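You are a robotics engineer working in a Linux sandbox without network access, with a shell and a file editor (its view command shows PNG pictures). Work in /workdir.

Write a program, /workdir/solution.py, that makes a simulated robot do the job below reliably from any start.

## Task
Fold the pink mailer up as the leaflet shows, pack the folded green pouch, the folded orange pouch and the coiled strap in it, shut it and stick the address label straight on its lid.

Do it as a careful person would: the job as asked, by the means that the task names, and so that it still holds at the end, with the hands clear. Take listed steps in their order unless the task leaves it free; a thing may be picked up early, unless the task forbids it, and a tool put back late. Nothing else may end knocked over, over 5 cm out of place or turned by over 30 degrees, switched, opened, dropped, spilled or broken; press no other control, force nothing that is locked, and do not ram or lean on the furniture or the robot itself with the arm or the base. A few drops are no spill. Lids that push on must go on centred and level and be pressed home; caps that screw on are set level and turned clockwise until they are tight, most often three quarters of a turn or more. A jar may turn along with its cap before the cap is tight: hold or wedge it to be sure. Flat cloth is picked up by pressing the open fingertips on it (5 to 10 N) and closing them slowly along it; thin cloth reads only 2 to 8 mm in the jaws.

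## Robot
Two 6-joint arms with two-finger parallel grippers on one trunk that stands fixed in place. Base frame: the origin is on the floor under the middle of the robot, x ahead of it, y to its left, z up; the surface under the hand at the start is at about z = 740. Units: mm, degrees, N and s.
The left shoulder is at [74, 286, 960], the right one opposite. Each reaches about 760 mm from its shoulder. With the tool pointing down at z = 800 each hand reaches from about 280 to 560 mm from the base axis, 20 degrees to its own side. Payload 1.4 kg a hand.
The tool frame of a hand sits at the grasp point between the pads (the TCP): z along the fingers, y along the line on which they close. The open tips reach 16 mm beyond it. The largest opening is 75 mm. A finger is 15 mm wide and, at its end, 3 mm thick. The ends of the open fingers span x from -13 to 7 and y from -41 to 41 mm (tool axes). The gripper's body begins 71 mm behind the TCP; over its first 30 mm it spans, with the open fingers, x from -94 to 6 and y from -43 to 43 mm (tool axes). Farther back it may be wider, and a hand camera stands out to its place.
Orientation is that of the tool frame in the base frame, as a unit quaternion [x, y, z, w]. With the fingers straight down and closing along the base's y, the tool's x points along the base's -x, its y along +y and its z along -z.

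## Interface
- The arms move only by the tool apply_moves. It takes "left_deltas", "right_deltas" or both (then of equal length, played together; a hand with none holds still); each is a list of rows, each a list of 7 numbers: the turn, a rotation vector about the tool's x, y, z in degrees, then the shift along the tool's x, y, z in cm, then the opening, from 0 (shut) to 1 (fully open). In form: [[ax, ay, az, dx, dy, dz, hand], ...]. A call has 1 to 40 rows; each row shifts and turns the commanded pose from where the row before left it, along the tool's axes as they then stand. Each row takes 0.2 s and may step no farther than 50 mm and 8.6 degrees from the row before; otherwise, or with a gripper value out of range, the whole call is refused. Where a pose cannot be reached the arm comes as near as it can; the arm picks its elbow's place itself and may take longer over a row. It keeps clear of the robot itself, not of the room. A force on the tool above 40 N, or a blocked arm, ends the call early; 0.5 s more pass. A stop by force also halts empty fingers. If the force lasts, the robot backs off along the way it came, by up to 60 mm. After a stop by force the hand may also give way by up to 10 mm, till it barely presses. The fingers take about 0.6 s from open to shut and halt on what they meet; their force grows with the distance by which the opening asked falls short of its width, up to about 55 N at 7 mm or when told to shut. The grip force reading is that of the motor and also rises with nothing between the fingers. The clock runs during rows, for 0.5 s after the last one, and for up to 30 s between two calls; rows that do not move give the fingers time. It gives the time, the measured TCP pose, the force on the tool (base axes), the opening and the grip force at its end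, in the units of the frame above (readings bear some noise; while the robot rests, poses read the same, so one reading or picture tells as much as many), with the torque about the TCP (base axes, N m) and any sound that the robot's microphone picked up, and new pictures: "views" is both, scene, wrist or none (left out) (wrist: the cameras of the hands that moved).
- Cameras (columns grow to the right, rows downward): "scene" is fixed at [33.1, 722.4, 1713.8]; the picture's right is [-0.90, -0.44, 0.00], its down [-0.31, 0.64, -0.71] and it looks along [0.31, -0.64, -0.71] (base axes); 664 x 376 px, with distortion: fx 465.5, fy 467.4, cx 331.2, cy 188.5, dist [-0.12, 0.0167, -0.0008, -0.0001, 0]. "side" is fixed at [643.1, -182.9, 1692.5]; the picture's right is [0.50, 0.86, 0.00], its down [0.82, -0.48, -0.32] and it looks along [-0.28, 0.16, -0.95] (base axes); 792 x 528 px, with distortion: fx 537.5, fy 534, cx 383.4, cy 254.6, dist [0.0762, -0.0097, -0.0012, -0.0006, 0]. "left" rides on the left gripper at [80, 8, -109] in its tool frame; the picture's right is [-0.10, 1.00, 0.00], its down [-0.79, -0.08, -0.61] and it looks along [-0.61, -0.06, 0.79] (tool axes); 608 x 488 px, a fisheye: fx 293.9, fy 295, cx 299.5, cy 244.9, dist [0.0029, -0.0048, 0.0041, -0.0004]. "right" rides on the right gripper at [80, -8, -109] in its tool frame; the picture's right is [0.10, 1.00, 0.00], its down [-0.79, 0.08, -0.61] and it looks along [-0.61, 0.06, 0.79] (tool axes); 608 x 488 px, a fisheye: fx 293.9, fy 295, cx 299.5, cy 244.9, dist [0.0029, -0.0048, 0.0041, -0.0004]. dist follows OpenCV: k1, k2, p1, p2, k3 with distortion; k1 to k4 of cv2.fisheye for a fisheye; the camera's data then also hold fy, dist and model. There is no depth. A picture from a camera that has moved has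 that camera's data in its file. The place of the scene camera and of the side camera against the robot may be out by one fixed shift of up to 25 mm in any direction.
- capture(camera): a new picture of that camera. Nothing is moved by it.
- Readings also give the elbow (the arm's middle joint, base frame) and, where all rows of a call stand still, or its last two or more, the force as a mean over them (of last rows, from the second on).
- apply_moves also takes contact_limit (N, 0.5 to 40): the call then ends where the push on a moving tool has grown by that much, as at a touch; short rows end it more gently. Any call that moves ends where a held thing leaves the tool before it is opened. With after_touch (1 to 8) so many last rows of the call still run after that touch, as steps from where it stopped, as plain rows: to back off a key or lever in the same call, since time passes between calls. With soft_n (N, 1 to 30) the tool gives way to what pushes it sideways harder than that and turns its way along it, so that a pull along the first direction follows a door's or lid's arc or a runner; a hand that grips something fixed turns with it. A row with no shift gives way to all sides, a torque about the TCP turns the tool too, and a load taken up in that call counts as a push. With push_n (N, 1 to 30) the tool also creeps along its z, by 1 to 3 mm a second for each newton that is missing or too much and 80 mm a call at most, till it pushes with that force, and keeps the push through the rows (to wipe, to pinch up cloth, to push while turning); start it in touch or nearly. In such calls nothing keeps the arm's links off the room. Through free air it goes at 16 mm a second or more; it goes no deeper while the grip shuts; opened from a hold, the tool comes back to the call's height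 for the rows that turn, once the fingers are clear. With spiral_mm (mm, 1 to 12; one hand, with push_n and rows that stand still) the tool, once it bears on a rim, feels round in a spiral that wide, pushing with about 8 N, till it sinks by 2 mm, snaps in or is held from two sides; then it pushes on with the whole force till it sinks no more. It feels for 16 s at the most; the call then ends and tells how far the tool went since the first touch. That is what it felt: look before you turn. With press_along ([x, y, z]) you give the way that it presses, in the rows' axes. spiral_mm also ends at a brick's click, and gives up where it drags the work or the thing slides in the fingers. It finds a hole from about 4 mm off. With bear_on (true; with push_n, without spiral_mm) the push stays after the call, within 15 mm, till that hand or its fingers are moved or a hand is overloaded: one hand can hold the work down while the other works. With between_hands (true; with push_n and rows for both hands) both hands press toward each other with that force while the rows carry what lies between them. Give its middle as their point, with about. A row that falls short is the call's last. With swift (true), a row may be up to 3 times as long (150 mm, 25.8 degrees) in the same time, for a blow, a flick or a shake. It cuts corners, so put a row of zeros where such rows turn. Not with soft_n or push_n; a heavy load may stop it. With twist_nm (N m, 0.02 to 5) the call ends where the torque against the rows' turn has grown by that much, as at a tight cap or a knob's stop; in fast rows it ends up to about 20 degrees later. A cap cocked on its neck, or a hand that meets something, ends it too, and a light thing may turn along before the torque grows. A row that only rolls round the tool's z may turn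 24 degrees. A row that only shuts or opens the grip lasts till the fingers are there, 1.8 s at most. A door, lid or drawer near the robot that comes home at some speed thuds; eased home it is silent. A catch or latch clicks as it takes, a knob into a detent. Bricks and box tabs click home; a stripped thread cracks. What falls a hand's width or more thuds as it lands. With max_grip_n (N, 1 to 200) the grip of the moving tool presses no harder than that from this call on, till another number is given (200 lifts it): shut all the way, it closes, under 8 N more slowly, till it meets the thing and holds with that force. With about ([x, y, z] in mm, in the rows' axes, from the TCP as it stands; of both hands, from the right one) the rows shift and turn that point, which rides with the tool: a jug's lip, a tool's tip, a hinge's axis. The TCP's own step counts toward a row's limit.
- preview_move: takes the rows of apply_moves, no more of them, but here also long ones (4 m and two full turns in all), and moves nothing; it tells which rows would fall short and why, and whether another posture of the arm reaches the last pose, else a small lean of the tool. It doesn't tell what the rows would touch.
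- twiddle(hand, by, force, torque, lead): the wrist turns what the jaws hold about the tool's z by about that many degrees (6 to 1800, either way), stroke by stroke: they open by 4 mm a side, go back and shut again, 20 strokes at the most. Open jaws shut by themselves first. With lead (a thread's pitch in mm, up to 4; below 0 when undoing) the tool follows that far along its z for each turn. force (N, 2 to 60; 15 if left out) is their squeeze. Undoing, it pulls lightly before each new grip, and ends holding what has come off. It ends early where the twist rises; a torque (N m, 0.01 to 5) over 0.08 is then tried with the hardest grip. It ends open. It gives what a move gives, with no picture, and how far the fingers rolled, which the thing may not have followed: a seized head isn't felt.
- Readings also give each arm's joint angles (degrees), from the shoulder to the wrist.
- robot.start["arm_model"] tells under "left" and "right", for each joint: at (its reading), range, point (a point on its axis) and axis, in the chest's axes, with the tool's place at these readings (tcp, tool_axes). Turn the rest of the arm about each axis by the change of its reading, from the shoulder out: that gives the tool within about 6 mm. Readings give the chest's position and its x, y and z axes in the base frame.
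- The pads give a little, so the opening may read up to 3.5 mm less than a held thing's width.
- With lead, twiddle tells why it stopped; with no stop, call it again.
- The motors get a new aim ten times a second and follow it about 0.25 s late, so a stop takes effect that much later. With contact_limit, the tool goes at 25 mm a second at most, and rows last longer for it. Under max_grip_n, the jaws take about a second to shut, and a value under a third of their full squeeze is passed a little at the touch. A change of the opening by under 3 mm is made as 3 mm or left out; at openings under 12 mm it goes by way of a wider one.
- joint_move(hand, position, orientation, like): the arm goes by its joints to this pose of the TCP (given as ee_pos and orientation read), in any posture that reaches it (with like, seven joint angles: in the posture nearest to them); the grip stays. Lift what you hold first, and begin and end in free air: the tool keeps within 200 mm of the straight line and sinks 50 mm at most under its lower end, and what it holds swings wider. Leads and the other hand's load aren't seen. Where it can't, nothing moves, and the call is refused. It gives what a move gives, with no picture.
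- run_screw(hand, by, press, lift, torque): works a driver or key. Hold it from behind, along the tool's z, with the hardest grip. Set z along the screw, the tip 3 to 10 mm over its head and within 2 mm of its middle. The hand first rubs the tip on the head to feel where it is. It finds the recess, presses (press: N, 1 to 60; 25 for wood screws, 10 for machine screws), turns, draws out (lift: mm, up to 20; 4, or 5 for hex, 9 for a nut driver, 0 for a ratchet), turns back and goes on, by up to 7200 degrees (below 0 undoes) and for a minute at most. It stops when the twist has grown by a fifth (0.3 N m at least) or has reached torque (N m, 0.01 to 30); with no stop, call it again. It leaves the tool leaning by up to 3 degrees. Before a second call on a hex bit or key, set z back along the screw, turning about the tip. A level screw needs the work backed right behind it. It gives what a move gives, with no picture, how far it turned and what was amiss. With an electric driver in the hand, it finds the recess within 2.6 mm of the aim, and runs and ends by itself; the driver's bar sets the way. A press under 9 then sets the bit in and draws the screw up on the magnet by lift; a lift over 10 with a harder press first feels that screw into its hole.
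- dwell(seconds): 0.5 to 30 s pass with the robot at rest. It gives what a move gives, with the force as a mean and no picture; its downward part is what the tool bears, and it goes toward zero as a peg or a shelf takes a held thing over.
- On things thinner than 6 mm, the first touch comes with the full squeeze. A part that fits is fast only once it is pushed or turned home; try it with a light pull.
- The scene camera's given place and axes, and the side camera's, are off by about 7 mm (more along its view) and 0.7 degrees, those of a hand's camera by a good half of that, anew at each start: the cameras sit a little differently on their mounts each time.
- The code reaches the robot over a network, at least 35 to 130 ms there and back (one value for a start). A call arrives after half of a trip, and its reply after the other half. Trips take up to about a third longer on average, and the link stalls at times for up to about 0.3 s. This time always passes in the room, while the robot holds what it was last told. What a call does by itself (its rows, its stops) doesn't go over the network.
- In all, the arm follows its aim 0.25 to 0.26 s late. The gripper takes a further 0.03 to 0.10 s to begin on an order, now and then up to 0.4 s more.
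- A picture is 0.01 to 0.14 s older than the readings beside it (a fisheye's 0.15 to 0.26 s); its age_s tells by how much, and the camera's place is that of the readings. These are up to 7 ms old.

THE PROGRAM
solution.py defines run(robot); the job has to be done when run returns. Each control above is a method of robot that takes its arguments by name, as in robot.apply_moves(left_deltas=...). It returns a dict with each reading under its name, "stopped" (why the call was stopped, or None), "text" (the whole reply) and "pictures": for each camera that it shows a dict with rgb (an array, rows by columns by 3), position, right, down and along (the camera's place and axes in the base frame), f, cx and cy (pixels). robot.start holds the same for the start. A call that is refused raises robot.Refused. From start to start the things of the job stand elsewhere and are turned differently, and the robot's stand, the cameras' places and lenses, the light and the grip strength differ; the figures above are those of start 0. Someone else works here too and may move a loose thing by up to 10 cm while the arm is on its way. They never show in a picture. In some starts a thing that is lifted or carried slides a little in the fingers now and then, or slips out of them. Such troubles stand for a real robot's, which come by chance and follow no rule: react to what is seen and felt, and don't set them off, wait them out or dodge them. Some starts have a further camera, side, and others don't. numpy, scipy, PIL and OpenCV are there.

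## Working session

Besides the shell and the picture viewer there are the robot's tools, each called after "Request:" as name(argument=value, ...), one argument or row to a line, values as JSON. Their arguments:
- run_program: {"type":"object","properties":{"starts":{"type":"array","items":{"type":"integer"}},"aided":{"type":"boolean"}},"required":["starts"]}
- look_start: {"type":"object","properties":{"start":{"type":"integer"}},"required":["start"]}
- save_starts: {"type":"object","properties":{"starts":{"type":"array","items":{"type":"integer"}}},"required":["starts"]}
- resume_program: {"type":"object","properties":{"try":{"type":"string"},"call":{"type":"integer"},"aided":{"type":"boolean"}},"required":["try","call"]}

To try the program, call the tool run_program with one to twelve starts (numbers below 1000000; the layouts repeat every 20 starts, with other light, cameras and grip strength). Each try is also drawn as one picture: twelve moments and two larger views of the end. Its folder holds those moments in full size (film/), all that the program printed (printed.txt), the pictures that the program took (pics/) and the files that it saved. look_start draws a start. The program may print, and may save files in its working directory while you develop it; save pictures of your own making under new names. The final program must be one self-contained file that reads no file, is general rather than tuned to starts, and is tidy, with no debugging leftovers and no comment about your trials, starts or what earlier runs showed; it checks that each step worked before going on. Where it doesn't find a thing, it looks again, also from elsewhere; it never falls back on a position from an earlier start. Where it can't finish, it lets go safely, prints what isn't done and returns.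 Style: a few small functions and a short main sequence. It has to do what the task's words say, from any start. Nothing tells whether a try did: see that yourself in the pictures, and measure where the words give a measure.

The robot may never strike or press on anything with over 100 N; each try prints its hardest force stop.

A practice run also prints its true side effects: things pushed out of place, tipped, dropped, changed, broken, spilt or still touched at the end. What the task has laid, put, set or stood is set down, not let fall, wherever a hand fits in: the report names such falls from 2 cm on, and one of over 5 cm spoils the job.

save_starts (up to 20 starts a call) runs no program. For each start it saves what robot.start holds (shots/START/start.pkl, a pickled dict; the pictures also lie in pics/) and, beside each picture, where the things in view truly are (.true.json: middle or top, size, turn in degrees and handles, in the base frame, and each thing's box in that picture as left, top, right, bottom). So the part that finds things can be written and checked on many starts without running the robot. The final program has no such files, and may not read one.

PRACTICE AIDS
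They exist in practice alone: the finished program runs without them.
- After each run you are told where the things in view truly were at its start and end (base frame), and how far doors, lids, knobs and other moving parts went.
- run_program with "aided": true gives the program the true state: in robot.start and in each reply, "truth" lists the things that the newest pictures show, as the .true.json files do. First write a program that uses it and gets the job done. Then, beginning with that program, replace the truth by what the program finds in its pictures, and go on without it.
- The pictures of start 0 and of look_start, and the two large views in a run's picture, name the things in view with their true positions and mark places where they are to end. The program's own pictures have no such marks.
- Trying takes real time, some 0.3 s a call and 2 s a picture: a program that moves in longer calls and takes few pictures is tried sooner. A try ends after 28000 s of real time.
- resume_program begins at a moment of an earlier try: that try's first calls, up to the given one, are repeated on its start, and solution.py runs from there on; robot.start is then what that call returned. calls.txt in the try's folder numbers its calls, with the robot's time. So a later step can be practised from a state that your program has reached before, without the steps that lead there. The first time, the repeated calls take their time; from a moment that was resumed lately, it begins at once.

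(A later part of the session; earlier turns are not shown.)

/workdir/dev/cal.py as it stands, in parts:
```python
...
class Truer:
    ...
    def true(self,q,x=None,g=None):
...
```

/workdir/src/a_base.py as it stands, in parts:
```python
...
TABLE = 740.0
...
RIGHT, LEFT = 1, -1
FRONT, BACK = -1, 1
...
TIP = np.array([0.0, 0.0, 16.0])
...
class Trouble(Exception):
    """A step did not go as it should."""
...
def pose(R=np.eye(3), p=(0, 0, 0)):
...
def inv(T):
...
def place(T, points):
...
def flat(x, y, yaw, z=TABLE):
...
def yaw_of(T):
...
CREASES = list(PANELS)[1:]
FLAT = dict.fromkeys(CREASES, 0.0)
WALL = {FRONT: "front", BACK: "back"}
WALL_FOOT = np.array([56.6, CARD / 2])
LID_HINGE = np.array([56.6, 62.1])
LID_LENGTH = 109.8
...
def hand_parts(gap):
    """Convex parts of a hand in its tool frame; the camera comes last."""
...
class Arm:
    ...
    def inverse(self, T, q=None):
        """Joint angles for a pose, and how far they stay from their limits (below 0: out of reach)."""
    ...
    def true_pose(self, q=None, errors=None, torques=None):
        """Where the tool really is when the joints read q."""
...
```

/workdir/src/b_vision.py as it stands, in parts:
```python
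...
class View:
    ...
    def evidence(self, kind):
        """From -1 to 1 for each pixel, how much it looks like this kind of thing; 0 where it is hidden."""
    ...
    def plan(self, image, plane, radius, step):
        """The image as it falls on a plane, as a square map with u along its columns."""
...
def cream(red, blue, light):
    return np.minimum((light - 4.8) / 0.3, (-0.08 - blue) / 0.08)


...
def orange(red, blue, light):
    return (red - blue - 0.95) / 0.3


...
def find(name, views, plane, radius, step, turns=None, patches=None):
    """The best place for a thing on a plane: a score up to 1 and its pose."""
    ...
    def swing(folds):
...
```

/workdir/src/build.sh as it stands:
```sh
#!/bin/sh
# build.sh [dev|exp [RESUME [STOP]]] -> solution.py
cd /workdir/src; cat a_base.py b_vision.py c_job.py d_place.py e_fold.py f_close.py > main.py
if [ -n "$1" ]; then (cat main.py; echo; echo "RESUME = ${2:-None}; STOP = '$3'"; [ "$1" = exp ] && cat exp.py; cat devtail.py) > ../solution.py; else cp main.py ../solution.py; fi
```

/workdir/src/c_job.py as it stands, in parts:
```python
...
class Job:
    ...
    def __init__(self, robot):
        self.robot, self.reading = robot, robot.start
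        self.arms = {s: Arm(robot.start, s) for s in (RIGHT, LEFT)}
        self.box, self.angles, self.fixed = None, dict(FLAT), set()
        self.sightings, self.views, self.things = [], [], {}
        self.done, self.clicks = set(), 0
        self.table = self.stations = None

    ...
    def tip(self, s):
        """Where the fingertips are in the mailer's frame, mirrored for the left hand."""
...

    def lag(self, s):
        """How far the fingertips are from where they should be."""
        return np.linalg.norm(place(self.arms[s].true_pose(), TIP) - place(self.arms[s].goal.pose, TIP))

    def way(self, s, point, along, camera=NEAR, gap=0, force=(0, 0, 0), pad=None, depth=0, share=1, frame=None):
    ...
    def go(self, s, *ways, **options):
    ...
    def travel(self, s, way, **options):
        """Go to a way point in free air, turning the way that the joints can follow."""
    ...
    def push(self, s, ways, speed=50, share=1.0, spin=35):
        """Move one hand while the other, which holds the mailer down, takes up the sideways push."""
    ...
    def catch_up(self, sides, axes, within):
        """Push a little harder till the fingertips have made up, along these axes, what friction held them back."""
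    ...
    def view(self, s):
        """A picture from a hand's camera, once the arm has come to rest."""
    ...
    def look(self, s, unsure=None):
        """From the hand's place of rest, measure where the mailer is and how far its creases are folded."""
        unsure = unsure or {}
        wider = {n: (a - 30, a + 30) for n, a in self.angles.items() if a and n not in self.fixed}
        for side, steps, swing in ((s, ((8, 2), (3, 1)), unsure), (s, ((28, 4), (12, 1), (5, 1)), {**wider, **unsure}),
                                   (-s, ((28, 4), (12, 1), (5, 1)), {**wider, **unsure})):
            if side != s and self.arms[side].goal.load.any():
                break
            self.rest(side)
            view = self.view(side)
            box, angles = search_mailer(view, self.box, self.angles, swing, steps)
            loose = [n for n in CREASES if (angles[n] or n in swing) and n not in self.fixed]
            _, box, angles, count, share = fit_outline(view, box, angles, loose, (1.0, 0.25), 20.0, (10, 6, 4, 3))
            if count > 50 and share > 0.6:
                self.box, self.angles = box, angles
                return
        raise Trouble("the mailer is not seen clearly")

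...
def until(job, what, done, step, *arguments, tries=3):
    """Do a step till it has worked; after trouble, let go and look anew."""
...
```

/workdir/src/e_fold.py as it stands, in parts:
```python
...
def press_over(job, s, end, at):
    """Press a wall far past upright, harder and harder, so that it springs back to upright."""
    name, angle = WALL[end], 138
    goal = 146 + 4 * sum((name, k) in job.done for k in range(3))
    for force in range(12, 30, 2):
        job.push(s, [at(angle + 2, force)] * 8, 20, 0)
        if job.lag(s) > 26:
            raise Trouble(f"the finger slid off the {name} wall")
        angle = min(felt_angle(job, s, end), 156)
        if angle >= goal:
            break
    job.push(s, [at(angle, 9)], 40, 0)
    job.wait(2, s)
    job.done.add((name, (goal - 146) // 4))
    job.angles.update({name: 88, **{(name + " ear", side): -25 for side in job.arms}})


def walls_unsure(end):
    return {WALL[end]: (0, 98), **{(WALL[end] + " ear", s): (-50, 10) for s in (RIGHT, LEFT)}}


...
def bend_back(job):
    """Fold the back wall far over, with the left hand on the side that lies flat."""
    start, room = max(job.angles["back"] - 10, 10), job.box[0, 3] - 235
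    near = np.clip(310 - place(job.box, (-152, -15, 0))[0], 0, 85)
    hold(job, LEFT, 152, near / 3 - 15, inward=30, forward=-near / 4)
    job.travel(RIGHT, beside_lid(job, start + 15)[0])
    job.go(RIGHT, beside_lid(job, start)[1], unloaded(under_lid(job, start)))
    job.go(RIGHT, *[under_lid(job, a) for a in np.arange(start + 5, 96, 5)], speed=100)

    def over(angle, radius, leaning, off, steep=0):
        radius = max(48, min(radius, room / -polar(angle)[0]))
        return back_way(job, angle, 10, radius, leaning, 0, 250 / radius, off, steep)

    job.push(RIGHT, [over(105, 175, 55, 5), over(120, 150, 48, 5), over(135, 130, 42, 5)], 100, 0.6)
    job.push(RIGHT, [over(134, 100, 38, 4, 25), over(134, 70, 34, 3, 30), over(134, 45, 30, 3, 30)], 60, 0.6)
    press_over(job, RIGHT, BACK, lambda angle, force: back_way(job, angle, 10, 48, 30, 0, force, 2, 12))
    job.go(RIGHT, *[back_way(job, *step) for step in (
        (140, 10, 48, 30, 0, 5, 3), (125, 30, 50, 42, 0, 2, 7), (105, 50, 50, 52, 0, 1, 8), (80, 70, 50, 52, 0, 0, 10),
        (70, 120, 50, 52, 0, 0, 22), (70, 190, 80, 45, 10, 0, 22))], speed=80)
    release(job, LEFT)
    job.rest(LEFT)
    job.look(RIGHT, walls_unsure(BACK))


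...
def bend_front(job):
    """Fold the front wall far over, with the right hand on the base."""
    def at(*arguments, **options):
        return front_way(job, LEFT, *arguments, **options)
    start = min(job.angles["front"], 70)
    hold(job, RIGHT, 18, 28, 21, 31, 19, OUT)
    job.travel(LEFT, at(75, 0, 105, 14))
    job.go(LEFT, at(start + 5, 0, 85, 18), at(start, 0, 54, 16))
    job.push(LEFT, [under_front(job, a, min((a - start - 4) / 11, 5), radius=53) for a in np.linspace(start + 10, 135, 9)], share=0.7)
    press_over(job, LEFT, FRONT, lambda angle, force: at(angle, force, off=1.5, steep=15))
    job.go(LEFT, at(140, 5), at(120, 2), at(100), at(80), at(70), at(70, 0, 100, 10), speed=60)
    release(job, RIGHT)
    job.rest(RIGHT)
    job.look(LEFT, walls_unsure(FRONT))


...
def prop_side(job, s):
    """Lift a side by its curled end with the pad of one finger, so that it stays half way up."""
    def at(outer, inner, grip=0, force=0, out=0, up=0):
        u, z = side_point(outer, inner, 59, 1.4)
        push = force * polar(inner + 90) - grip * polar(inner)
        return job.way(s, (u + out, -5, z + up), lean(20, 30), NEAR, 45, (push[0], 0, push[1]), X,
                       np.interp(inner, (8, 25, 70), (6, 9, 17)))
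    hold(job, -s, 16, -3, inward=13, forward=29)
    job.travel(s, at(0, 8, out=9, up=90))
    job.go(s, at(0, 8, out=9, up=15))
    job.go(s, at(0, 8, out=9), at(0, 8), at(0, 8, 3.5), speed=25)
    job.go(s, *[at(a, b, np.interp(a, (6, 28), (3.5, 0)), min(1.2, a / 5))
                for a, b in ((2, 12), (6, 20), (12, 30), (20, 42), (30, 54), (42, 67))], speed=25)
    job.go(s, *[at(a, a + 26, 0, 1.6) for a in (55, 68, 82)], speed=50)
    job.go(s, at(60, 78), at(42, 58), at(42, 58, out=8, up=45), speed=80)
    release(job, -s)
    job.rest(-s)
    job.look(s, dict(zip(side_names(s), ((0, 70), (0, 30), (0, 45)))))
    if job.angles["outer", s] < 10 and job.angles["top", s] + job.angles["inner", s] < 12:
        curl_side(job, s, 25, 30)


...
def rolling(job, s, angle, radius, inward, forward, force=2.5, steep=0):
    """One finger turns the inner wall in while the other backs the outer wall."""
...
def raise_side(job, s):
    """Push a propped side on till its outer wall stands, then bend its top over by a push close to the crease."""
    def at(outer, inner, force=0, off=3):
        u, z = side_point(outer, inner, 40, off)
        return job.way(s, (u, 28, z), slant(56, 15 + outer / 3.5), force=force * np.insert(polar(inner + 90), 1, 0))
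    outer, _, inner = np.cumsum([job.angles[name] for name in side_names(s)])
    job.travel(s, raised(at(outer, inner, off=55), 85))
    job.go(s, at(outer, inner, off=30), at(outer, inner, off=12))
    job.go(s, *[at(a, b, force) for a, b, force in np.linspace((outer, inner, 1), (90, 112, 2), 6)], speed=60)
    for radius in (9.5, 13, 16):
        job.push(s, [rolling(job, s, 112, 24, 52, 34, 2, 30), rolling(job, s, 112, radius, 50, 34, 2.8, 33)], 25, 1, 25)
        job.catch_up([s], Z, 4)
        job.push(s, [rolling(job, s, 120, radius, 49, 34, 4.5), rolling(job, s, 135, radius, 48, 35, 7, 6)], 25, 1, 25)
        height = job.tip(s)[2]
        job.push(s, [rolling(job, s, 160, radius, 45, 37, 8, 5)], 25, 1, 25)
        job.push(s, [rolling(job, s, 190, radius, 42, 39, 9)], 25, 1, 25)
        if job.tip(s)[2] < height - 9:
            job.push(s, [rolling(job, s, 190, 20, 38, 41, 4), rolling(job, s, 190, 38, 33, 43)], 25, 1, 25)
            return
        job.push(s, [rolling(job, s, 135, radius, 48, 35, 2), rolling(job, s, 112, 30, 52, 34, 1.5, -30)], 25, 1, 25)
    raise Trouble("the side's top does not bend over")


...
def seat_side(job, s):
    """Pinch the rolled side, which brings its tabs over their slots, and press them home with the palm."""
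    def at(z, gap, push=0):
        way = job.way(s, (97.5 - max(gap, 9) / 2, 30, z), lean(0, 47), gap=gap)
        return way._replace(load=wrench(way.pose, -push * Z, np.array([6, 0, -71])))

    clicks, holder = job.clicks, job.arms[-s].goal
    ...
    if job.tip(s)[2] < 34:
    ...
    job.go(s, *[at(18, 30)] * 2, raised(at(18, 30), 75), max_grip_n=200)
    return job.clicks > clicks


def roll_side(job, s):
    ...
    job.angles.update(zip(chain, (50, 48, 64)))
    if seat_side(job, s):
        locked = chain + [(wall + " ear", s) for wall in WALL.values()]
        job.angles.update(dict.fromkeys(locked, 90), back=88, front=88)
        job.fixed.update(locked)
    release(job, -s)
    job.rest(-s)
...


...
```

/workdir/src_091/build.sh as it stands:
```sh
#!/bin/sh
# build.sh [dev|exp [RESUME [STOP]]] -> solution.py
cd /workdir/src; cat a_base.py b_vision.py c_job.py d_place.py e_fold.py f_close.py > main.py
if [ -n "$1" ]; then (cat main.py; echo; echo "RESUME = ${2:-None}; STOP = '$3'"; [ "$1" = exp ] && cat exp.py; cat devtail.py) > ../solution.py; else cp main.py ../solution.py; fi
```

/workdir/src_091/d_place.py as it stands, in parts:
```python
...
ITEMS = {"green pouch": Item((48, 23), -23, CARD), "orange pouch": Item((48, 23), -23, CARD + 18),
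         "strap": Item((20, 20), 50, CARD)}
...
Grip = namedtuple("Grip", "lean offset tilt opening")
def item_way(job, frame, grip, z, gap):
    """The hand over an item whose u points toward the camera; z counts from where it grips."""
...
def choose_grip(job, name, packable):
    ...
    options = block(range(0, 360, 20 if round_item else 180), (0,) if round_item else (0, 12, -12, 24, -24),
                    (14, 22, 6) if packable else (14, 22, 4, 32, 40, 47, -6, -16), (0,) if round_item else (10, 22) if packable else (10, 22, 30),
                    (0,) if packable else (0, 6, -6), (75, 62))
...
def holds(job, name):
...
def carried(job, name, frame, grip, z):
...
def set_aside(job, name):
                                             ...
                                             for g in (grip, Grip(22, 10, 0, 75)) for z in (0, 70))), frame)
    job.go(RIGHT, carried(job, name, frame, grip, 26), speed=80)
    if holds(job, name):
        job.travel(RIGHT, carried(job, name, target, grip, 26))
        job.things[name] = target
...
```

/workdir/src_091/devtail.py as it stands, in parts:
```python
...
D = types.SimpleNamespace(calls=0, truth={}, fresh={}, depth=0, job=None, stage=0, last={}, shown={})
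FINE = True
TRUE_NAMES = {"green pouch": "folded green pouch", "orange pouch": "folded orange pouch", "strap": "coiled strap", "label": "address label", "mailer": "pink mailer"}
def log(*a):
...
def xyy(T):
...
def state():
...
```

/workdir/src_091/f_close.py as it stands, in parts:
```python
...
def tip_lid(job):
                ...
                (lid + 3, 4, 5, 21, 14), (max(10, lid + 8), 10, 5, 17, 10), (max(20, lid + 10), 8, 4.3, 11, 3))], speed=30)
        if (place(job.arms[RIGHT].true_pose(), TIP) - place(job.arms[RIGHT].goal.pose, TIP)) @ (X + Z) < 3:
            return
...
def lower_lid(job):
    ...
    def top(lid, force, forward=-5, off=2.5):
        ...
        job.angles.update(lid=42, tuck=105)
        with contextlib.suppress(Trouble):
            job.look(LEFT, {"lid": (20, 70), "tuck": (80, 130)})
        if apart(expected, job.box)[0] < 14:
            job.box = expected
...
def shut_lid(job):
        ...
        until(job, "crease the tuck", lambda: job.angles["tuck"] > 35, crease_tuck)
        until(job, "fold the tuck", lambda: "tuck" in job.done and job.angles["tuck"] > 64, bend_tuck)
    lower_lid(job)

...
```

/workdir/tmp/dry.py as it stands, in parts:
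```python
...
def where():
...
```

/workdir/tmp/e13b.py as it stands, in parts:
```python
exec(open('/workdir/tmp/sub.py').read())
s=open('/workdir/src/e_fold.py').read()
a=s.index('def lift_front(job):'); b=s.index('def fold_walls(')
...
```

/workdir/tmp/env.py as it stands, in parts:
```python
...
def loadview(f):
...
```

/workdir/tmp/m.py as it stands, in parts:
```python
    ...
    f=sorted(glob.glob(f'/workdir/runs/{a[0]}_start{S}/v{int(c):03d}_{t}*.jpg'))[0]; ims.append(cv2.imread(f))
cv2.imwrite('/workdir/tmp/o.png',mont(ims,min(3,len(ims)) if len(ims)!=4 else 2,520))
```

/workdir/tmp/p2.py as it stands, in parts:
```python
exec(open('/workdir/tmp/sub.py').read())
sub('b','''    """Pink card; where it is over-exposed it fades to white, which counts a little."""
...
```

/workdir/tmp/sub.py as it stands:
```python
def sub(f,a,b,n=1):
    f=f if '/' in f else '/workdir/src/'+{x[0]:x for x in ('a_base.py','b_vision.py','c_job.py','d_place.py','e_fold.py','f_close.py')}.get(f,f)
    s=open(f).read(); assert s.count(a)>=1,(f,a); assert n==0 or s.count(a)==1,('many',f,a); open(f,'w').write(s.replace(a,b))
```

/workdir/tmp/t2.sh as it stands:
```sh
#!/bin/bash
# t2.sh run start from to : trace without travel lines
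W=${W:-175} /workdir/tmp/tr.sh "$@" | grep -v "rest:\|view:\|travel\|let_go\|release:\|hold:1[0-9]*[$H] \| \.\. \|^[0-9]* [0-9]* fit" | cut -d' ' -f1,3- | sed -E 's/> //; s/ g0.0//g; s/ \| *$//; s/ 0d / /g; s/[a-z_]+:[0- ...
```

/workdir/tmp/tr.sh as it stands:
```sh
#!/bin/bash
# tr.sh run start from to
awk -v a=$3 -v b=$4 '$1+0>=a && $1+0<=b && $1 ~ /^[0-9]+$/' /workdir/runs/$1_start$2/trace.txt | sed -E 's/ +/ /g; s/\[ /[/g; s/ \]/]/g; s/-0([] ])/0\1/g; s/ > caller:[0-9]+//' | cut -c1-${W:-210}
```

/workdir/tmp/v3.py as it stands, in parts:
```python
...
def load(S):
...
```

```bash
cd /workdir; cat > tmp/p3.py <<'E'
exec(open('/workdir/tmp/sub.py').read())
# spans
sub('a','''FLAT = dict.fromkeys(CREASES, 0.0)
''','''FLAT = dict.fromkeys(CREASES, 0.0)
SPANS = {"front": (0, 98), "back": (0, 98), "lid": (-25, 92), "tuck": (0, 125), **{(name, s): span for s in (RIGHT, LEFT) for name, span in (
    ("outer", (0, 92)), ("top", (0, 95)), ("inner", (0, 110)), ("front ear", (-50, 92)), ("back ear", (-50, 92)), ("wing", (0, 110)))}}
''')
sub('c','''        self.box, self.angles, self.fixed = None, dict(FLAT), set()
''','''        self.box, self.angles, self.spans, self.fixed = None, dict(FLAT), dict(SPANS), set()
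''')
sub('c','''            view = self.view(side)
            box, angles = search''','''            view, swing = self.view(side), {n: np.clip(span, *self.spans[n]) for n, span in swing.items()}
            box, angles = search''')
sub('c','''                self.box, self.angles = box, angles
''','''                self.box, self.angles = box, {n: np.clip(a, *swing.get(n, self.spans[n])) for n, a in angles.items()}
''')
sub('e','''    job.angles.update({name: 88, **{(name + " ear", side): -25 for side in job.arms}})
''','''    job.angles.update({name: 88, **{(name + " ear", side): -25 for side in job.arms}})
    if angle > 143:
        job.spans[name] = (70, 98)
''')
sub('e','''def walls_unsure(end):
    return {WALL[end]: (0, 98), **''','''def walls_unsure(job, end):
    return {WALL[end]: (82, 95) if job.spans[WALL[end]][0] else (0, 98), **''')
sub('e','walls_unsure(BACK)','walls_unsure(job, BACK)')
sub('e','walls_unsure(FRONT)','walls_unsure(job, FRONT)')
sub('e','''((0, 70), (0, 30), (0, 45))''','''((0, 60), (0, 10), (0, 30))''')
sub('b','''    return np.minimum((light - 4.8) / 0.3, (-0.08 - blue) / 0.08)
''','''    return np.minimum((light - 4.8) / 0.3, (np.interp(light, (5.35, 5.5), (-0.08, 0.08)) - blue) / 0.08)
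''')
# raise_side
s=open('/workdir/src/e_fold.py').read()
a=s.index("    for radius in (9.5, 13, 16):"); b=s.index("    raise Trouble(\"the side's top")
s=s[:a]+'''    for radius in (16, 20, 24):
        job.push(s, [rolling(job, s, 112, 27, 52, 34, 1.6, 20), rolling(job, s, 112, radius, 50, 34, 1.4, 20)], 25, 1, 25)
        job.catch_up([s], Z, 4)
        job.push(s, [rolling(job, s, 120, radius, 49, 34, 4.5, -6), rolling(job, s, 135, radius, 48, 35, 6.5, -8)], 25, 1, 25)
        job.push(s, [rolling(job, s, 160, radius - 2, 45, 37, 7.5)], 25, 1, 25)
        job.push(s, [rolling(job, s, 190, radius - 4, 42, 39, 9)], 25, 1, 25)
        job.push(s, [rolling(job, s, 190, 24, 38, 41, 3)], 25, 1, 25)
        if job.behind(s)[0] < 15:
            job.push(s, [rolling(job, s, 190, 38, 33, 43)], 25, 1, 25)
            return
        job.push(s, [rolling(job, s, 135, radius, 48, 35, 2), rolling(job, s, 112, 30, 52, 34, 1.5, -30)], 25, 1, 25)
'''+s[b:]
open('/workdir/src/e_fold.py','w').write(s)
sub('c','''    def lag(self, s):
        """How far the fingertips are from where they should be."""
        return np.linalg.norm(place(self.arms[s].true_pose(), TIP) - place(self.arms[s].goal.pose, TIP))
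''','''    def behind(self, s):
        """From where the fingertips should be to where they are, in the same axes."""
        return self.tip(s) - place(inv(self.box) @ self.arms[s].goal.pose, TIP) * (s, 1, 1)

    def lag(self, s):
        return np.linalg.norm(self.behind(s))
''')
sub('f','''(place(job.arms[RIGHT].true_pose(), TIP) - place(job.arms[RIGHT].goal.pose, TIP)) @ (X + Z) < 3''','''job.behind(RIGHT) @ (Y + Z) < 3''')
# seat
sub('e','''    return job.clicks > clicks
''','')
sub('e','''    if seat_side(job, s):
        locked = chain + [(wall + " ear", s) for wall in WALL.values()]
        job.angles.update(dict.fromkeys(locked, 90), back=88, front=88)
        job.fixed.update(locked)
''','''    clicks = job.clicks
    try:
        seat_side(job, s)
    finally:
        if job.clicks > clicks:
            locked = chain + [(wall + " ear", s) for wall in WALL.values()]
            job.angles.update(dict.fromkeys(locked, 90), back=88, front=88)
            job.fixed.update(locked)
''')
# set aside
sub('d','''    job.go(RIGHT, carried(job, name, frame, grip, 26), speed=80)
    if holds(job, name):
        job.travel(RIGHT, carried(job, name, target, grip, 26))''','''    job.go(RIGHT, carried(job, name, frame, grip, 42), speed=80)
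    if holds(job, name):
        job.travel(RIGHT, carried(job, name, target, grip, 42))''')
sub('f','''        until(job, "fold the tuck", lambda: "tuck" in job.done and job.angles["tuck"] > 64, bend_tuck)
''','''        with contextlib.suppress(Trouble):
            until(job, "fold the tuck", lambda: "tuck" in job.done and job.angles["tuck"] > 64, bend_tuck, tries=2)
''')
E
python tmp/p3.py; python - <<'E'
import json,glob
for t in json.load(open(glob.glob('/workdir/shots/9/pics/*scene*.true.json')[0]))[:60] if 1 else []:
    if isinstance(t,dict) and 'now' not in t: print({k:t[k] for k in t if k in('name','centre','size','yaw')})
E
W=160 bash tmp/lg.sh 091 40 27 29 | head -50
```

```text
== 27
40 46 solve [0.3 0.7 1. 0.4 0.6 0.9 0.5 0.7 1.2 0.8 0.1]
60 69 find orange pouch 0.34 (450,-264,168) err(-20,-8,2)
67 76 find orange pouch 0.35 (450,-260,168) err(-19,-12,2)
69 76 find orange pouch 0.32 (446,-272,168) err(-18,1,2)
75 82 find orange pouch 0.36 (446,-260,168) err(-15,-11,2)
85 95 END cpu 4 (366,84,-69) err(-13,-3,2)

== 29
43 47 solve [0.3 0.4 0.6 1.9 0.7 0.5 0.7 0.9 1. 0.4 0.7]
64 71 stations (335,-10,-90) (385,-10,-90)
64 71 SET_ASIDE orange pouch
71 82 picked orange pouch 0.75 (500,-102,98) err(-13,16,-1) (500,-102,98) (14, 10, 0, 75) 45.5
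78 92 SET_ASIDE green pouch
84 101 picked green pouch 0.74 (398,-75,74) err(11,-14,177) (398,-75,-106) (14, 10, 0, 75) 45.5
90 108 SET_ASIDE strap
97 117 TROUBLE no grip on the strap is within reach
109 134 look (301,206,-95) err(9,-9,-1)
109 134 SET_ASIDE strap
109 134 TROUBLE no grip on the strap is within reach
115 138 look (301,206,-95) err(8,-9,-1)
115 138 SET_ASIDE strap
115 138 TROUBLE no grip on the strap is within reach
121 142 look (300,206,-95) err(8,-9,-1)
125 144 END cpu 11 (300,206,-95) err(8,-9,-1)
Traceback (most recent call last):
  File "<stdin>", line 2, in <module>
KeyError: slice(None, 60, None)
```

```bash
cd /workdir; sed -i 's/^FINE = True$/FINE = True\nArm.astray, Job.spans = False, dict(SPANS)/' src/devtail.py; cat > tmp/q.py <<'E'
exec(open('/workdir/tmp/env.py').read())
job,st,T=state(91,29,90); print({k:xyy(v) for k,v in job.things.items()},xyy(job.box),job.table.edge)
for n in ('coiled strap','folded green pouch'): print(T[n]['centre'],T[n]['size'])
job,st,T=state(91,29,109); print({k:xyy(v) for k,v in job.things.items()}, T['coiled strap']['centre'])
arm=job.arms[RIGHT]; print(arm.limits)
for h in range(0,360,20):
    out=[]
    for ln in (-16,-6,4,14,22,32,40):
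        for tl in (-25,-15,0,15,25):
            fr=job.things['strap']@flat(0,0,h,0); r=[]
            for z in (0,70):
                w=item_way(job,fr,Grip(ln,0,tl,62),z,62); x,_,zz=place(w.pose,np.vstack(hand_parts(62))).T; q,room=arm.inverse(w.pose)
                r.append(((x-np.where(zz<855,168,125)).min(),room))
            r=np.min(r,0)
            if r[0]>-6 and r[1]>0: out.append(f"{ln}/{tl}:{r[0]:.0f},{r[1]:.0f}")
    print(round(yaw_of(fr)),*out)
E
python tmp/q.py; W=170 bash tmp/t2.sh 091 29 90 98
```

```text
{'green pouch': '(292,-332,-124)', 'orange pouch': '(506,-327,-153)', 'strap': '(207,-68,0)', 'label': '(403,474,-87)'} (302,206,-95) 144.0
[216.0, -46.0, 749.0] [41.0, 39.0, 18.0]
[314.0, -326.0, 749.0] [96.0, 46.0, 18.0]
{'green pouch': '(292,-332,-124)', 'orange pouch': '(506,-327,-153)', 'strap': '(197,-53,0)', 'label': '(403,474,-87)'} [216.0, -46.0, 749.0]
[[-148.  173.]
 [ -88.  118.]
 [  15.  175.]
 [ -88.   88.]
 [   2.  178.]
 [-118.  118.]]
0
20
40
60
80
100
120 -16/25:-4,17 -6/25:-4,14 4/25:-3,10
140 -16/0:-6,35 -16/15:-3,30 -16/25:-1,18 -6/15:-1,29 -6/25:-0,17
160 -16/15:4,24 -16/25:5,12
180 -16/-25:-5,42 -16/-15:-5,47 -16/0:-5,36 -16/15:-5,20 -16/25:-5,9
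-160 -16/-25:5,41 -16/-15:4,38
-140 -16/-25:-1,29 -16/-15:-3,30 -16/0:-6,27 -6/-25:-0,42 -6/-15:-1,41
-120 -16/-25:-4,20 -6/-25:-4,31 4/-25:-3,43
-100 -16/-25:-3,13 -6/-25:-3,23 4/-25:-3,33 14/-25:-3,43 22/-25:-5,44
-80 14/-25:-2,32 22/-25:-2,38 32/-25:-2,46 40/-25:-3,42
-60 14/-25:-2,23 22/-25:-0,26 22/-15:-6,38 32/-25:-1,29 32/-15:-3,42 40/-25:-1,32 40/-15:-4,45
-40 22/-25:-0,16 22/-15:-6,29 32/-25:3,16 32/-15:-2,28 40/-25:3,15 40/-15:1,23
-20 32/-25:6,6 32/-15:3,9 40/-25:9,3 40/-15:7,4
 108 SET_ASIDE strap
 117 TROUBLE no grip on the strap is within reach
```

```bash
cd /workdir; cat > tmp/q2.py <<'E'
exec(open('/workdir/tmp/env.py').read())
for run,S in ((91,27),(91,29),(91,33),(91,30),(91,25),(86,17),(86,1)):
    fs=sorted(glob.glob(f'runs/{run:03d}_start{S}/v*right.jpg')); V=[loadview(f) for f in fs if 42<int(f.split('/v')[-1][:3])<=58][:4]
    print(S,*[f"{n} {find(n,[v for v,_ in V],flat(450,-300,0),400,4)[0]:.2f}" for n in ITEMS])
E
python tmp/q2.py
```

```text
27 green pouch 0.64 orange pouch 0.40 strap 0.63
29 green pouch 0.42 orange pouch 0.60 strap 0.46
33 green pouch 0.64 orange pouch 0.41 strap 0.74
30 green pouch 0.73 orange pouch 0.62 strap 0.83
25 green pouch 0.71 orange pouch 0.30 strap 0.59
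17 green pouch 0.50 orange pouch 0.62 strap 0.49
1 green pouch 0.76 orange pouch 0.56 strap 0.77
```

```bash
cd /workdir; sed -i 's/for ln in (-16,-6,4,14,22,32,40):/for ln in (-32,-24,-16,47):/; s/for tl in (-25,-15,0,15,25):/for tl in (-6,0,6):/' tmp/q.py; python tmp/q.py | tail -18 | awk 'NF>1'
cat > tmp/q2.py <<'E'
exec(open('/workdir/tmp/env.py').read())
ims=[]
for run,S in ((91,27),(91,33),(91,25)):
    L=[int(l.split()[0]) for l in open(f'runs/{run:03d}_start{S}/log.txt') if ' solve' in l][0]
    fs=[f for f in sorted(glob.glob(f'runs/{run:03d}_start{S}/v*right.jpg')) if int(f.split('/v')[-1][:3])>L][:4]; V=[loadview(f)[0] for f in fs]
    sc,T=find('orange pouch',V,flat(450,-300,0),400,4); print(S,sc,xyy(T),[f[-14:-10] for f in fs])
    row=[]
    for v in V:
        P=T@pose(p=(0,0,14)); rgb=v.plan(v.picture['rgb'],P,70,1)[35:105]
        ev=[np.repeat(np.uint8((v.plan(v.evidence(k),P,70,1)[35:105]+1)*127)[...,None],3,2) for k in (orange,cream,pink)]
        row.append(np.vstack([np.uint8(rgb[...,::-1])]+ev))
        print('   ',*[rgb[25:45,a:a+14].mean((0,1)).round() for a in (33,63,93)])
    ims.append(np.hstack(row))
cv2.imwrite('tmp/o.png',np.hstack(ims))
E
python tmp/q2.py
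```

```text
140 -32/0:-6,44 -32/6:-6,42 -24/-6:-5,38 -24/0:-5,39 -24/6:-5,39 -16/0:-6,35 -16/6:-4,34
160 -32/-6:1,40 -32/0:1,35 -32/6:2,29 -24/-6:3,45 -24/0:3,39 -24/6:3,32 -16/6:-3,35
180 -32/-6:12,27 -32/0:12,24 -32/6:12,19 -24/-6:13,34 -24/0:13,30 -24/6:13,24 -16/-6:-5,40 -16/0:-5,36 -16/6:-5,29
-160 -32/-6:2,17 -32/0:1,15 -32/6:1,11 -24/-6:3,26 -24/0:3,23 -24/6:3,19 -16/-6:-3,34
-140 -32/-6:-6,11 -32/0:-6,10 -24/-6:-5,20 -24/0:-5,18 -24/6:-5,16 -16/-6:-4,28 -16/0:-6,27
-60 47/-6:-5,36
-40 47/-6:-1,16 47/0:-4,15
27 0.40201932191848755 (434,-256,174) ['v043', 'v046', 'v049', 'v052']
    [0. 0. 0.] [0. 0. 0.] [0. 0. 0.]
    [218. 147.  85.] [226. 219. 204.] [212. 144. 131.]
    [248. 167.  97.] [246. 224. 201.] [158. 145. 139.]
    [172. 120.  85.] [113. 108. 102.] [111. 106. 102.]
33 0.5418980121612549 (238,-320,30) ['v046', 'v049', 'v052', 'v055']
    [0. 0. 0.] [0. 0. 0.] [0. 0. 0.]
    [0. 0. 0.] [0. 0. 0.] [76. 54. 55.]
    [223. 136.  70.] [247. 244. 219.] [199. 140. 138.]
    [211. 128.  65.] [235. 228. 202.] [186. 131. 131.]
25 0.5813617706298828 (298,-356,6) ['v046', 'v050', 'v053', 'v056']
    [0. 0. 0.] [0. 0. 0.] [0. 0. 0.]
    [0. 0. 0.] [0. 0. 0.] [0. 0. 0.]
    [204. 117.  49.] [226. 213. 157.] [172. 112.  95.]
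    [195. 113.  48.] [218. 208. 155.] [169. 111.  95.]
```

View /workdir/tmp/o.png

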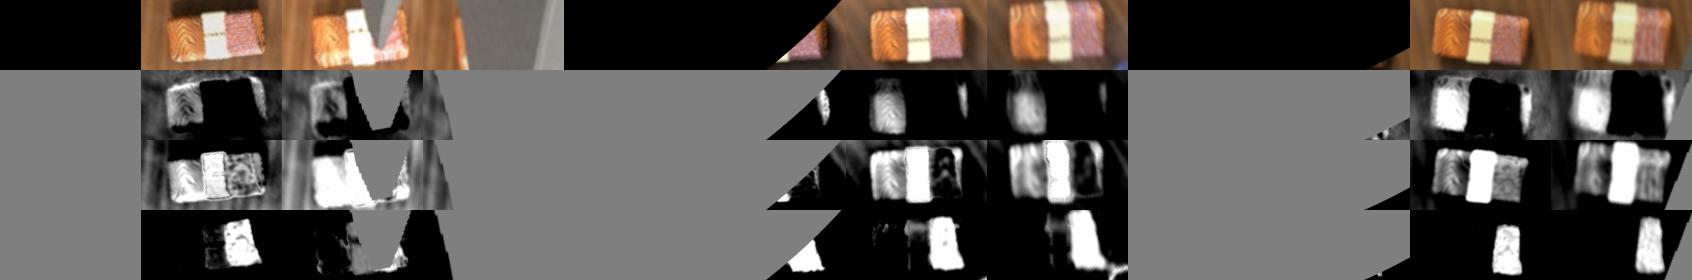

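```bash
cd /workdir; cat > tmp/q3.py <<'E'
exec(open('/workdir/tmp/env.py').read())
TN={"green pouch": "folded green pouch", "orange pouch": "folded orange pouch", "strap": "coiled strap"}
res={}
for d in sorted(glob.glob('runs/091_start*')+glob.glob('runs/086_start*')):
    L=[int(l.split()[0]) for l in open(d+'/log.txt') if ' solve' in l][0]
    fs=[f for f in sorted(glob.glob(d+'/v*right.jpg')) if int(f.split('/v')[-1][:3])>L][:4]; V=[loadview(f) for f in fs]
    for n in ('green pouch','orange pouch'):
        c=V[-1][1]['truth'][TN[n]]['centre']; sc,T=find(n,[v for v,_ in V],flat(450,-300,0),400,4)
        res.setdefault(('over',n),[]).append((round(sc,2) if np.linalg.norm(T[:2,3]-c[:2])<45 else -round(sc,2),d[5:]))
    last=0
    for l in open(d+'/trace.txt'):
        w=l.split()
        if w and w[0].isdigit(): last=int(w[0])
        if w and w[0]=='fine' and 'pouch' in l and last>L+22:
            n=w[1]+' pouch'; f=glob.glob(f'{d}/v{last+1:03d}_right.jpg')+glob.glob(f'{d}/v{last:03d}_right.jpg')
            if not f: continue
            v,dd=loadview(f[0]); x,y,yaw=map(float,w[4].strip('()').split(',')); t=dd['truth'][TN[n]]['centre']
            tray=last>400
            inbox=tray and np.linalg.norm(np.array([x,y])-dd['box'][:2,3])<90
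            z=TABLE+(ITEMS[n].floor if inbox else 0)
            sc,T=find(n,[v],flat(x,y,0,z),130,3)
            res.setdefault(('tray' if inbox else 'close',n),[]).append((round(sc,2) if np.linalg.norm(T[:2,3]-t[:2])<45 else -round(sc,2),f[0][5:-10]))
for k,v in res.items(): print(k,len(v),'med',np.median([a for a,_ in v]),sorted(v)[:4])
E
python tmp/q3.py; cat > tmp/p4.py <<'E'
exec(open('/workdir/tmp/sub.py').read())
sub('b','''    return np.minimum((light - 4.8) / 0.3, (np.interp(light, (5.35, 5.5), (-0.08, 0.08)) - blue) / 0.08)
''','''    return np.minimum((light - 4.7) / 0.3, np.minimum(0.2 - red, np.interp(light, (5.25, 5.5), (-0.04, 0.08)) - blue) / 0.08)
''')
sub('b','''    return (red - blue - 0.95) / 0.3
''','''    """Warmer or brighter than the table top."""
    warm, bright = red - blue, red + light
    return np.minimum(warm - 0.6, warm - 1.05 + bright - np.median(bright[warm >= min(0.45, warm.max())])) / 0.25
''')
sub('d','(14, 22, 4, 32, 40, 47, -6, -16)','(14, 22, 4, 32, 40, 47, -6, -16, -26)')
E
python tmp/p4.py;  python tmp/q3.py
```

```text
('over', 'green pouch') 22 med 0.745 [(0.53, '091_start24'), (0.64, '091_start27'), (0.69, '086_start7'), (0.69, '091_start34')]
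('over', 'orange pouch') 22 med 0.62 [(0.4, '091_start27'), (0.54, '091_start33'), (0.56, '086_start1'), (0.58, '091_start25')]
('close', 'orange pouch') 37 med 0.66 [(0.32, '091_start27/v067'), (0.35, '091_start34/v119'), (0.41, '091_start27/v075'), (0.53, '091_start33/v075')]
('close', 'green pouch') 62 med 0.74 [(0.65, '091_start34/v503'), (0.67, '086_start11/v088'), (0.67, '091_start24/v087'), (0.67, '091_start34/v506')]
('tray', 'green pouch') 10 med 0.65 [(0.5, '091_start24/v456'), (0.55, '091_start36/v454'), (0.61, '086_start2/v406'), (0.62, '091_start25/v479')]
('tray', 'orange pouch') 11 med 0.51 [(0.41, '091_start24/v474'), (0.48, '086_start1/v423'), (0.48, '091_start33/v452'), (0.48, '091_start36/v473')]
('over', 'green pouch') 22 med 0.73 [(0.52, '091_start24'), (0.62, '091_start27'), (0.67, '086_start17'), (0.67, '086_start7')]
('over', 'orange pouch') 22 med 0.695 [(0.62, '091_start27'), (0.62, '091_start29'), (0.62, '091_start39'), (0.63, '091_start24')]
('close', 'orange pouch') 37 med 0.7 [(0.4, '091_start34/v119'), (0.47, '091_start27/v067'), (0.62, '091_start29/v068'), (0.62, '091_start36/v078')]
('close', 'green pouch') 62 med 0.72 [(0.65, '086_start11/v088'), (0.65, '086_start12/v390'), (0.65, '091_start24/v077'), (0.65, '091_start24/v087')]
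('tray', 'green pouch') 10 med 0.61 [(0.45, '091_start24/v456'), (0.49, '091_start36/v454'), (0.54, '086_start2/v406'), (0.57, '086_start3/v417')]
('tray', 'orange pouch') 11 med 0.5 [(-0.37, '091_start24/v474'), (0.38, '091_start36/v473'), (0.43, '086_start3/v435'), (0.45, '086_start0/v453')]
```

```bash
cd /workdir; sh src/build.sh dev; for S in 38 39 24 37; do echo $S $(grep -E "^[0-9]+ +[0-9]+ (ROLL_SIDE|FOLD_EARS)" runs/091_start$S/log.txt | awk '{print $1":"$3$4}'); done; python tmp/roll.py 091 | cut -c1-260 | grep "38\|39\|24" | head
```

```text
38 264:FOLD_EARS1 286:FOLD_EARS-1 308:ROLL_SIDE-1 368:ROLL_SIDE-1 384:ROLL_SIDE-1
39 301:FOLD_EARS1 335:FOLD_EARS-1 357:ROLL_SIDE-1 425:ROLL_SIDE-1 448:ROLL_SIDE-1 470:ROLL_SIDE-1
24 275:FOLD_EARS1 297:FOLD_EARS-1 328:ROLL_SIDE-1 378:ROLL_SIDE1
37 244:FOLD_EARS1 271:FOLD_EARS1 292:FOLD_EARS1
091_start24 L 59:12/22(-5,6) 61:33/23(-3,0) 63:60/22(0,-3) 64:73/16(2,5) 64:88/20(12,-3) 66:98/23(10,-9)
091_start24 R 59:2/13(5,-11) 61:5/13(6,-9) 63:9/13(10,-6) 64:14/13(13,0) 68:4/14(2,-6) 59:2/13(5,-14) 61:6/13(7,-11) 63:11/13(13,-7) 64:14/13(15,2) 68:4/14(2,-6) 59:3/14(5,-12) 61:16/25(0,-4) 63:56/26(0,-6) 64:88/29(7,-5) 66:98/23(9,-8)
091_start25 L 59:12/21(-3,9) 61:25/24(0,2) 63:47/24(2,1) 64:98/27(9,-8) 66:94/19(11,-5)
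091_start25 R 59:12/23(-4,9) 61:27/23(-2,4) 63:64/22(0,-2) 64:86/29(5,1) 64:82/38(8,-4) 66:95/32(8,-13)
091_start30 L 59:13/17(-3,5) 61:29/20(-1,0) 63:57/20(0,-3) 64:92/24(8,-7) 66:95/17(10,-6)
091_start33 L 59:10/28(-5,4) 61:15/37(-5,4) 63:40/41(-1,-2) 64:98/38(7,-12) 66:88/29(5,-10)
091_start34 L 59:9/27(-6,6) 61:20/35(-5,3) 63:45/38(-2,-2) 64:86/26(2,1) 64:84/30(4,-4) 66:98/31(9,-12)
091_start36 L 59:12/24(-6,8) 61:26/26(-4,3) 63:58/25(0,-3) 64:98/31(7,-9) 66:94/21(6,-8)
091_start38 L 59:-2/4(22,4) 61:2/8(0,-9) 63:1/8(6,-12) 64:1/8(9,-5) 68:3/9(-3,0) 59:3/9(0,-9) 61:4/9(2,-11) 63:8/9(6,-6) 64:13/9(7,2) 68:3/9(-4,-1) 59:3/9(-1,-7) 61:4/9(3,-13) 63:9/9(7,-7) 64:-0/8(15,-11) 66:-0/8(26,-27)
091_start39 L 59:3/9(0,-8) 61:5/9(3,-9) 63:6/9(6,-5) 64:7/9(10,1) 68:5/12(-2,-1) 59:3/10(0,-8) 61:6/8(5,-11) 63:9/8(9,-7) 64:10/8(11,2) 68:5/12(-3,-1) 59:3/10(0,-7) 61:18/21(-4,-2) 63:56/21(-3,-5) 64:70/58(3,-6) 66:72/48(5,-7)
```

Request:
resume_program(
  try="091_start38",
  call=308,
  aided=true,
)

```text
start 38: the program ran to its end; ended at 1046 s after 332 calls; force stops 1, the hardest at 53 N; side effects: none; picture: runs/092_start38/film.png
truly, at the start (base frame, mm): pink mailer middle [214.0, 204.0, 741.0], turned -100.0 degrees; folded green pouch middle [400.0, -127.0, 749.0], turned 40.0 degrees; pink mailer inside top [218.0, 203.0, 743.0], turned -100.0 degrees; folded orange pouch middle [253.0, -200.0, 749.0], turned 75.0 degrees; coiled strap middle [281.0, -27.0, 749.0], turned 30.0 degrees; address label middle [400.0, 443.0, 815.0], turned -69.0 degrees; pink mailer right back ear middle [278.0, 74.0, 741.0], turned to 0.0 degrees (shut 90.0, open 0.0); pink mailer left back ear middle [319.0, 305.0, 741.0], turned to 0.0 degrees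 (shut 90.0, open 0.0); label feeder middle [440.0, 458.0, 777.0], turned -69.0 degrees; pink mailer right inner wall middle [181.0, 13.0, 741.0], turned to 0.0 degrees (shut 90.0, open 0.0); pink mailer right wall top middle [187.0, 46.0, 741.0], turned to 0.0 degrees (shut 90.0, open 0.0); pink mailer left lid wing middle [403.0, 279.0, 741.0], turned to 0.0 degrees (shut 90.0, open 0.0); pink mailer right outer wall middle [192.0, 80.0, 741.0], turned to -0.0 degrees (shut 90.0, open 0.0); pink mailer right lid wing middle [366.0, 69.0, 741.0], turned to 0.0 degrees (shut 90.0, open 0.0); pink mailer left wall top middle [242.0, 362.0, 741.0], turned to 0.0 degrees (shut 90.0, open 0.0); pink mailer left inner wall middle [248.0, 395.0, 741.0], turned to 0.0 degrees (shut 90.0, open 0.0)
truly, at the end (base frame, mm): pink mailer middle [460.0, 1.0, 741.0], turned -96.0 degrees; folded green pouch middle [466.0, 20.0, 752.0], turned 85.0 degrees; folded orange pouch middle [467.0, 23.0, 770.0], turned 83.0 degrees; address label middle [400.0, 443.0, 815.0], turned -69.0 degrees; pink mailer right lid wing middle [448.0, -83.0, 816.0], turned to 91.0 degrees (shut 90.0, open 0.0); pink mailer left lid wing middle [464.0, 82.0, 816.0], turned to 97.7 degrees (shut 90.0, open 0.0); pink mailer right wall top middle [451.0, -92.0, 803.0], turned to 88.5 degrees (shut 90.0, open 0.0); pink mailer left wall top middle [469.0, 93.0, 803.0], turned to 84.9 degrees (shut 90.0, open 0.0); pink mailer right outer wall middle [450.0, -95.0, 772.0], turned to 89.6 degrees (shut 90.0, open 0.0); pink mailer right inner wall middle [451.0, -88.0, 773.0], turned to 90.8 degrees (shut 90.0, open 0.0); pink mailer left outer wall middle [469.0, 96.0, 772.0], turned to 89.6 degrees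 (shut 90.0, open 0.0); pink mailer left inner wall middle [468.0, 89.0, 773.0], turned to 94.4 degrees (shut 90.0, open 0.0); pink mailer tuck flap middle [400.0, 7.0, 855.0], turned to 55.6 degrees (shut 90.0, open 0.0); pink mailer lid middle [470.0, 0.0, 834.0], turned to 54.0 degrees (shut 90.0, open 0.0); pink mailer front wall middle [404.0, 6.0, 772.0], turned to 90.9 degrees (shut 90.0, open 0.0); pink mailer back wall middle [515.0, -5.0, 772.0], turned to 91.2 degrees (shut 90.0, open 0.0)
truly, parts that move: pink mailer right back ear turns from 90 (shut) to 0 (open) degrees: 0 at the start, -56.1 to 151.7 on the way, 89.5 at the end; pink mailer left back ear turns from 90 (shut) to 0 (open) degrees: 0 at the start, -56.1 to 152.8 on the way, 89.5 at the end; pink mailer right inner wall turns from 90 (shut) to 0 (open) degrees: 0 at the start, 0 to 105.4 on the way, 90.8 at the end; pink mailer right wall top turns from 90 (shut) to 0 (open) degrees: 0 at the start, 0 to 98.5 on the way, 88.5 at the end; pink mailer left lid wing turns from 90 (shut) to 0 (open) degrees: 0 at the start, 0 to 172 on the way, 97.7 at the end; pink mailer right outer wall turns from 90 (shut) to 0 (open) degrees: -0 at the start, -0.1 to 90.4 on the way, 89.6 at the end; pink mailer right lid wing turns from 90 (shut) to 0 (open) degrees: 0 at the start, 0 to 160.4 on the way, 91 at the end; pink mailer left wall top turns from 90 (shut) to 0 (open) degrees: 0 at the start, -1 to 85.2 on the way, 84.9 at the end
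roll a side over: stopped in row 3 (left hand): the force on the tool passed its limit at 53 N (the readings are from after the stop); the commanded pose is now the measured one
Stopped: could not shut the lid. Not done: close mailer, label mailer.
```

Request:
resume_program(
  try="091_start37",
  call=244,
  aided=true,
)

```text
start 37: the program ran to its end; ended at 932 s after 308 calls; force stops 0; side effects: none; picture: runs/093_start37/film.png
truly, at the start (base frame, mm): pink mailer middle [432.0, 53.0, 741.0], turned -83.0 degrees; folded green pouch middle [533.0, -237.0, 749.0], turned -147.0 degrees; pink mailer inside top [436.0, 53.0, 743.0], turned -83.0 degrees; folded orange pouch middle [525.0, -388.0, 749.0], turned -115.0 degrees; coiled strap middle [322.0, -145.0, 749.0], turned -45.0 degrees; address label middle [642.0, 353.0, 815.0], turned -117.0 degrees; pink mailer right front ear middle [361.0, -74.0, 741.0], turned to -0.0 degrees (shut 90.0, open 0.0); pink mailer right wall top middle [451.0, -106.0, 741.0], turned to 0.0 degrees (shut 90.0, open 0.0); pink mailer right outer wall middle [447.0, -73.0, 741.0], turned to -0.0 degrees (shut 90.0, open 0.0); pink mailer right inner wall middle [455.0, -139.0, 741.0], turned to 0.0 degrees (shut 90.0, open 0.0); pink mailer front wall middle [346.0, 42.0, 741.0], turned to 0.0 degrees (shut 90.0, open 0.0); pink mailer right back ear middle [531.0, -53.0, 741.0], turned to 0.0 degrees (shut 90.0, open 0.0); pink mailer left inner wall middle [408.0, 245.0, 741.0], turned to 0.0 degrees (shut 90.0, open 0.0); pink mailer left front ear middle [332.0, 159.0, 741.0], turned to -0.0 degrees (shut 90.0, open 0.0); pink mailer back wall middle [518.0, 64.0, 741.0], turned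 to -0.0 degrees (shut 90.0, open 0.0); pink mailer left wall top middle [412.0, 212.0, 741.0], turned to 0.0 degrees (shut 90.0, open 0.0)
truly, at the end (base frame, mm): pink mailer middle [402.0, -5.0, 741.0], turned -100.0 degrees; folded green pouch middle [416.0, 15.0, 752.0], turned -98.0 degrees; pink mailer inside top [406.0, -5.0, 743.0], turned -100.0 degrees; folded orange pouch middle [409.0, 17.0, 770.0], turned 81.0 degrees; coiled strap middle [403.0, -57.0, 752.0], turned 117.0 degrees; address label middle [398.0, -25.0, 802.0], turned -100.0 degrees; pink mailer right wall top middle [387.0, -96.0, 803.0], turned to 82.7 degrees (shut 90.0, open 0.0); pink mailer left wall top middle [418.0, 87.0, 803.0], turned to 86.5 degrees (shut 90.0, open 0.0); pink mailer left front ear middle [386.0, 92.0, 771.0], turned to 89.5 degrees (shut 90.0, open 0.0); pink mailer right outer wall middle [386.0, -100.0, 772.0], turned to 89.6 degrees (shut 90.0, open 0.0); pink mailer right lid wing middle [389.0, -89.0, 778.0], turned to 89.0 degrees (shut 90.0, open 0.0); pink mailer right inner wall middle [388.0, -93.0, 773.0], turned to 96.6 degrees (shut 90.0, open 0.0); pink mailer left outer wall middle [418.0, 90.0, 772.0], turned to 89.6 degrees (shut 90.0, open 0.0); pink mailer left lid wing middle [417.0, 76.0, 778.0], turned to 95.6 degrees (shut 90.0, open 0.0); pink mailer right front ear middle [355.0, -91.0, 771.0], turned to 89.5 degrees (shut 90.0, open 0.0); pink mailer left inner wall middle [417.0, 83.0, 773.0], turned to 92.8 degrees (shut 90.0, open 0.0)
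truly, parts that move: pink mailer right front ear turns from 90 (shut) to 0 (open) degrees: -0 at the start, -31.6 to 154.7 on the way, 89.5 at the end; pink mailer right wall top turns from 90 (shut) to 0 (open) degrees: 0 at the start, 0 to 98.6 on the way, 82.7 at the end; pink mailer right outer wall turns from 90 (shut) to 0 (open) degrees: -0 at the start, -0.1 to 90.4 on the way, 89.6 at the end; pink mailer right inner wall turns from 90 (shut) to 0 (open) degrees: 0 at the start, 0 to 107.3 on the way, 96.6 at the end; pink mailer front wall turns from 90 (shut) to 0 (open) degrees: 0 at the start, 0 to 147.9 on the way, 89.2 at the end; pink mailer right back ear turns from 90 (shut) to 0 (open) degrees: 0 at the start, -35.2 to 145.3 on the way, 89.5 at the end; pink mailer left inner wall turns from 90 (shut) to 0 (open) degrees: 0 at the start, 0 to 111 on the way, 92.8 at the end; pink mailer left front ear turns from 90 (shut) to 0 (open) degrees: -0 at the start, -31.6 to 151.3 on the way, 89.5 at the end
The mailer is folded, packed, shut and labelled.
```

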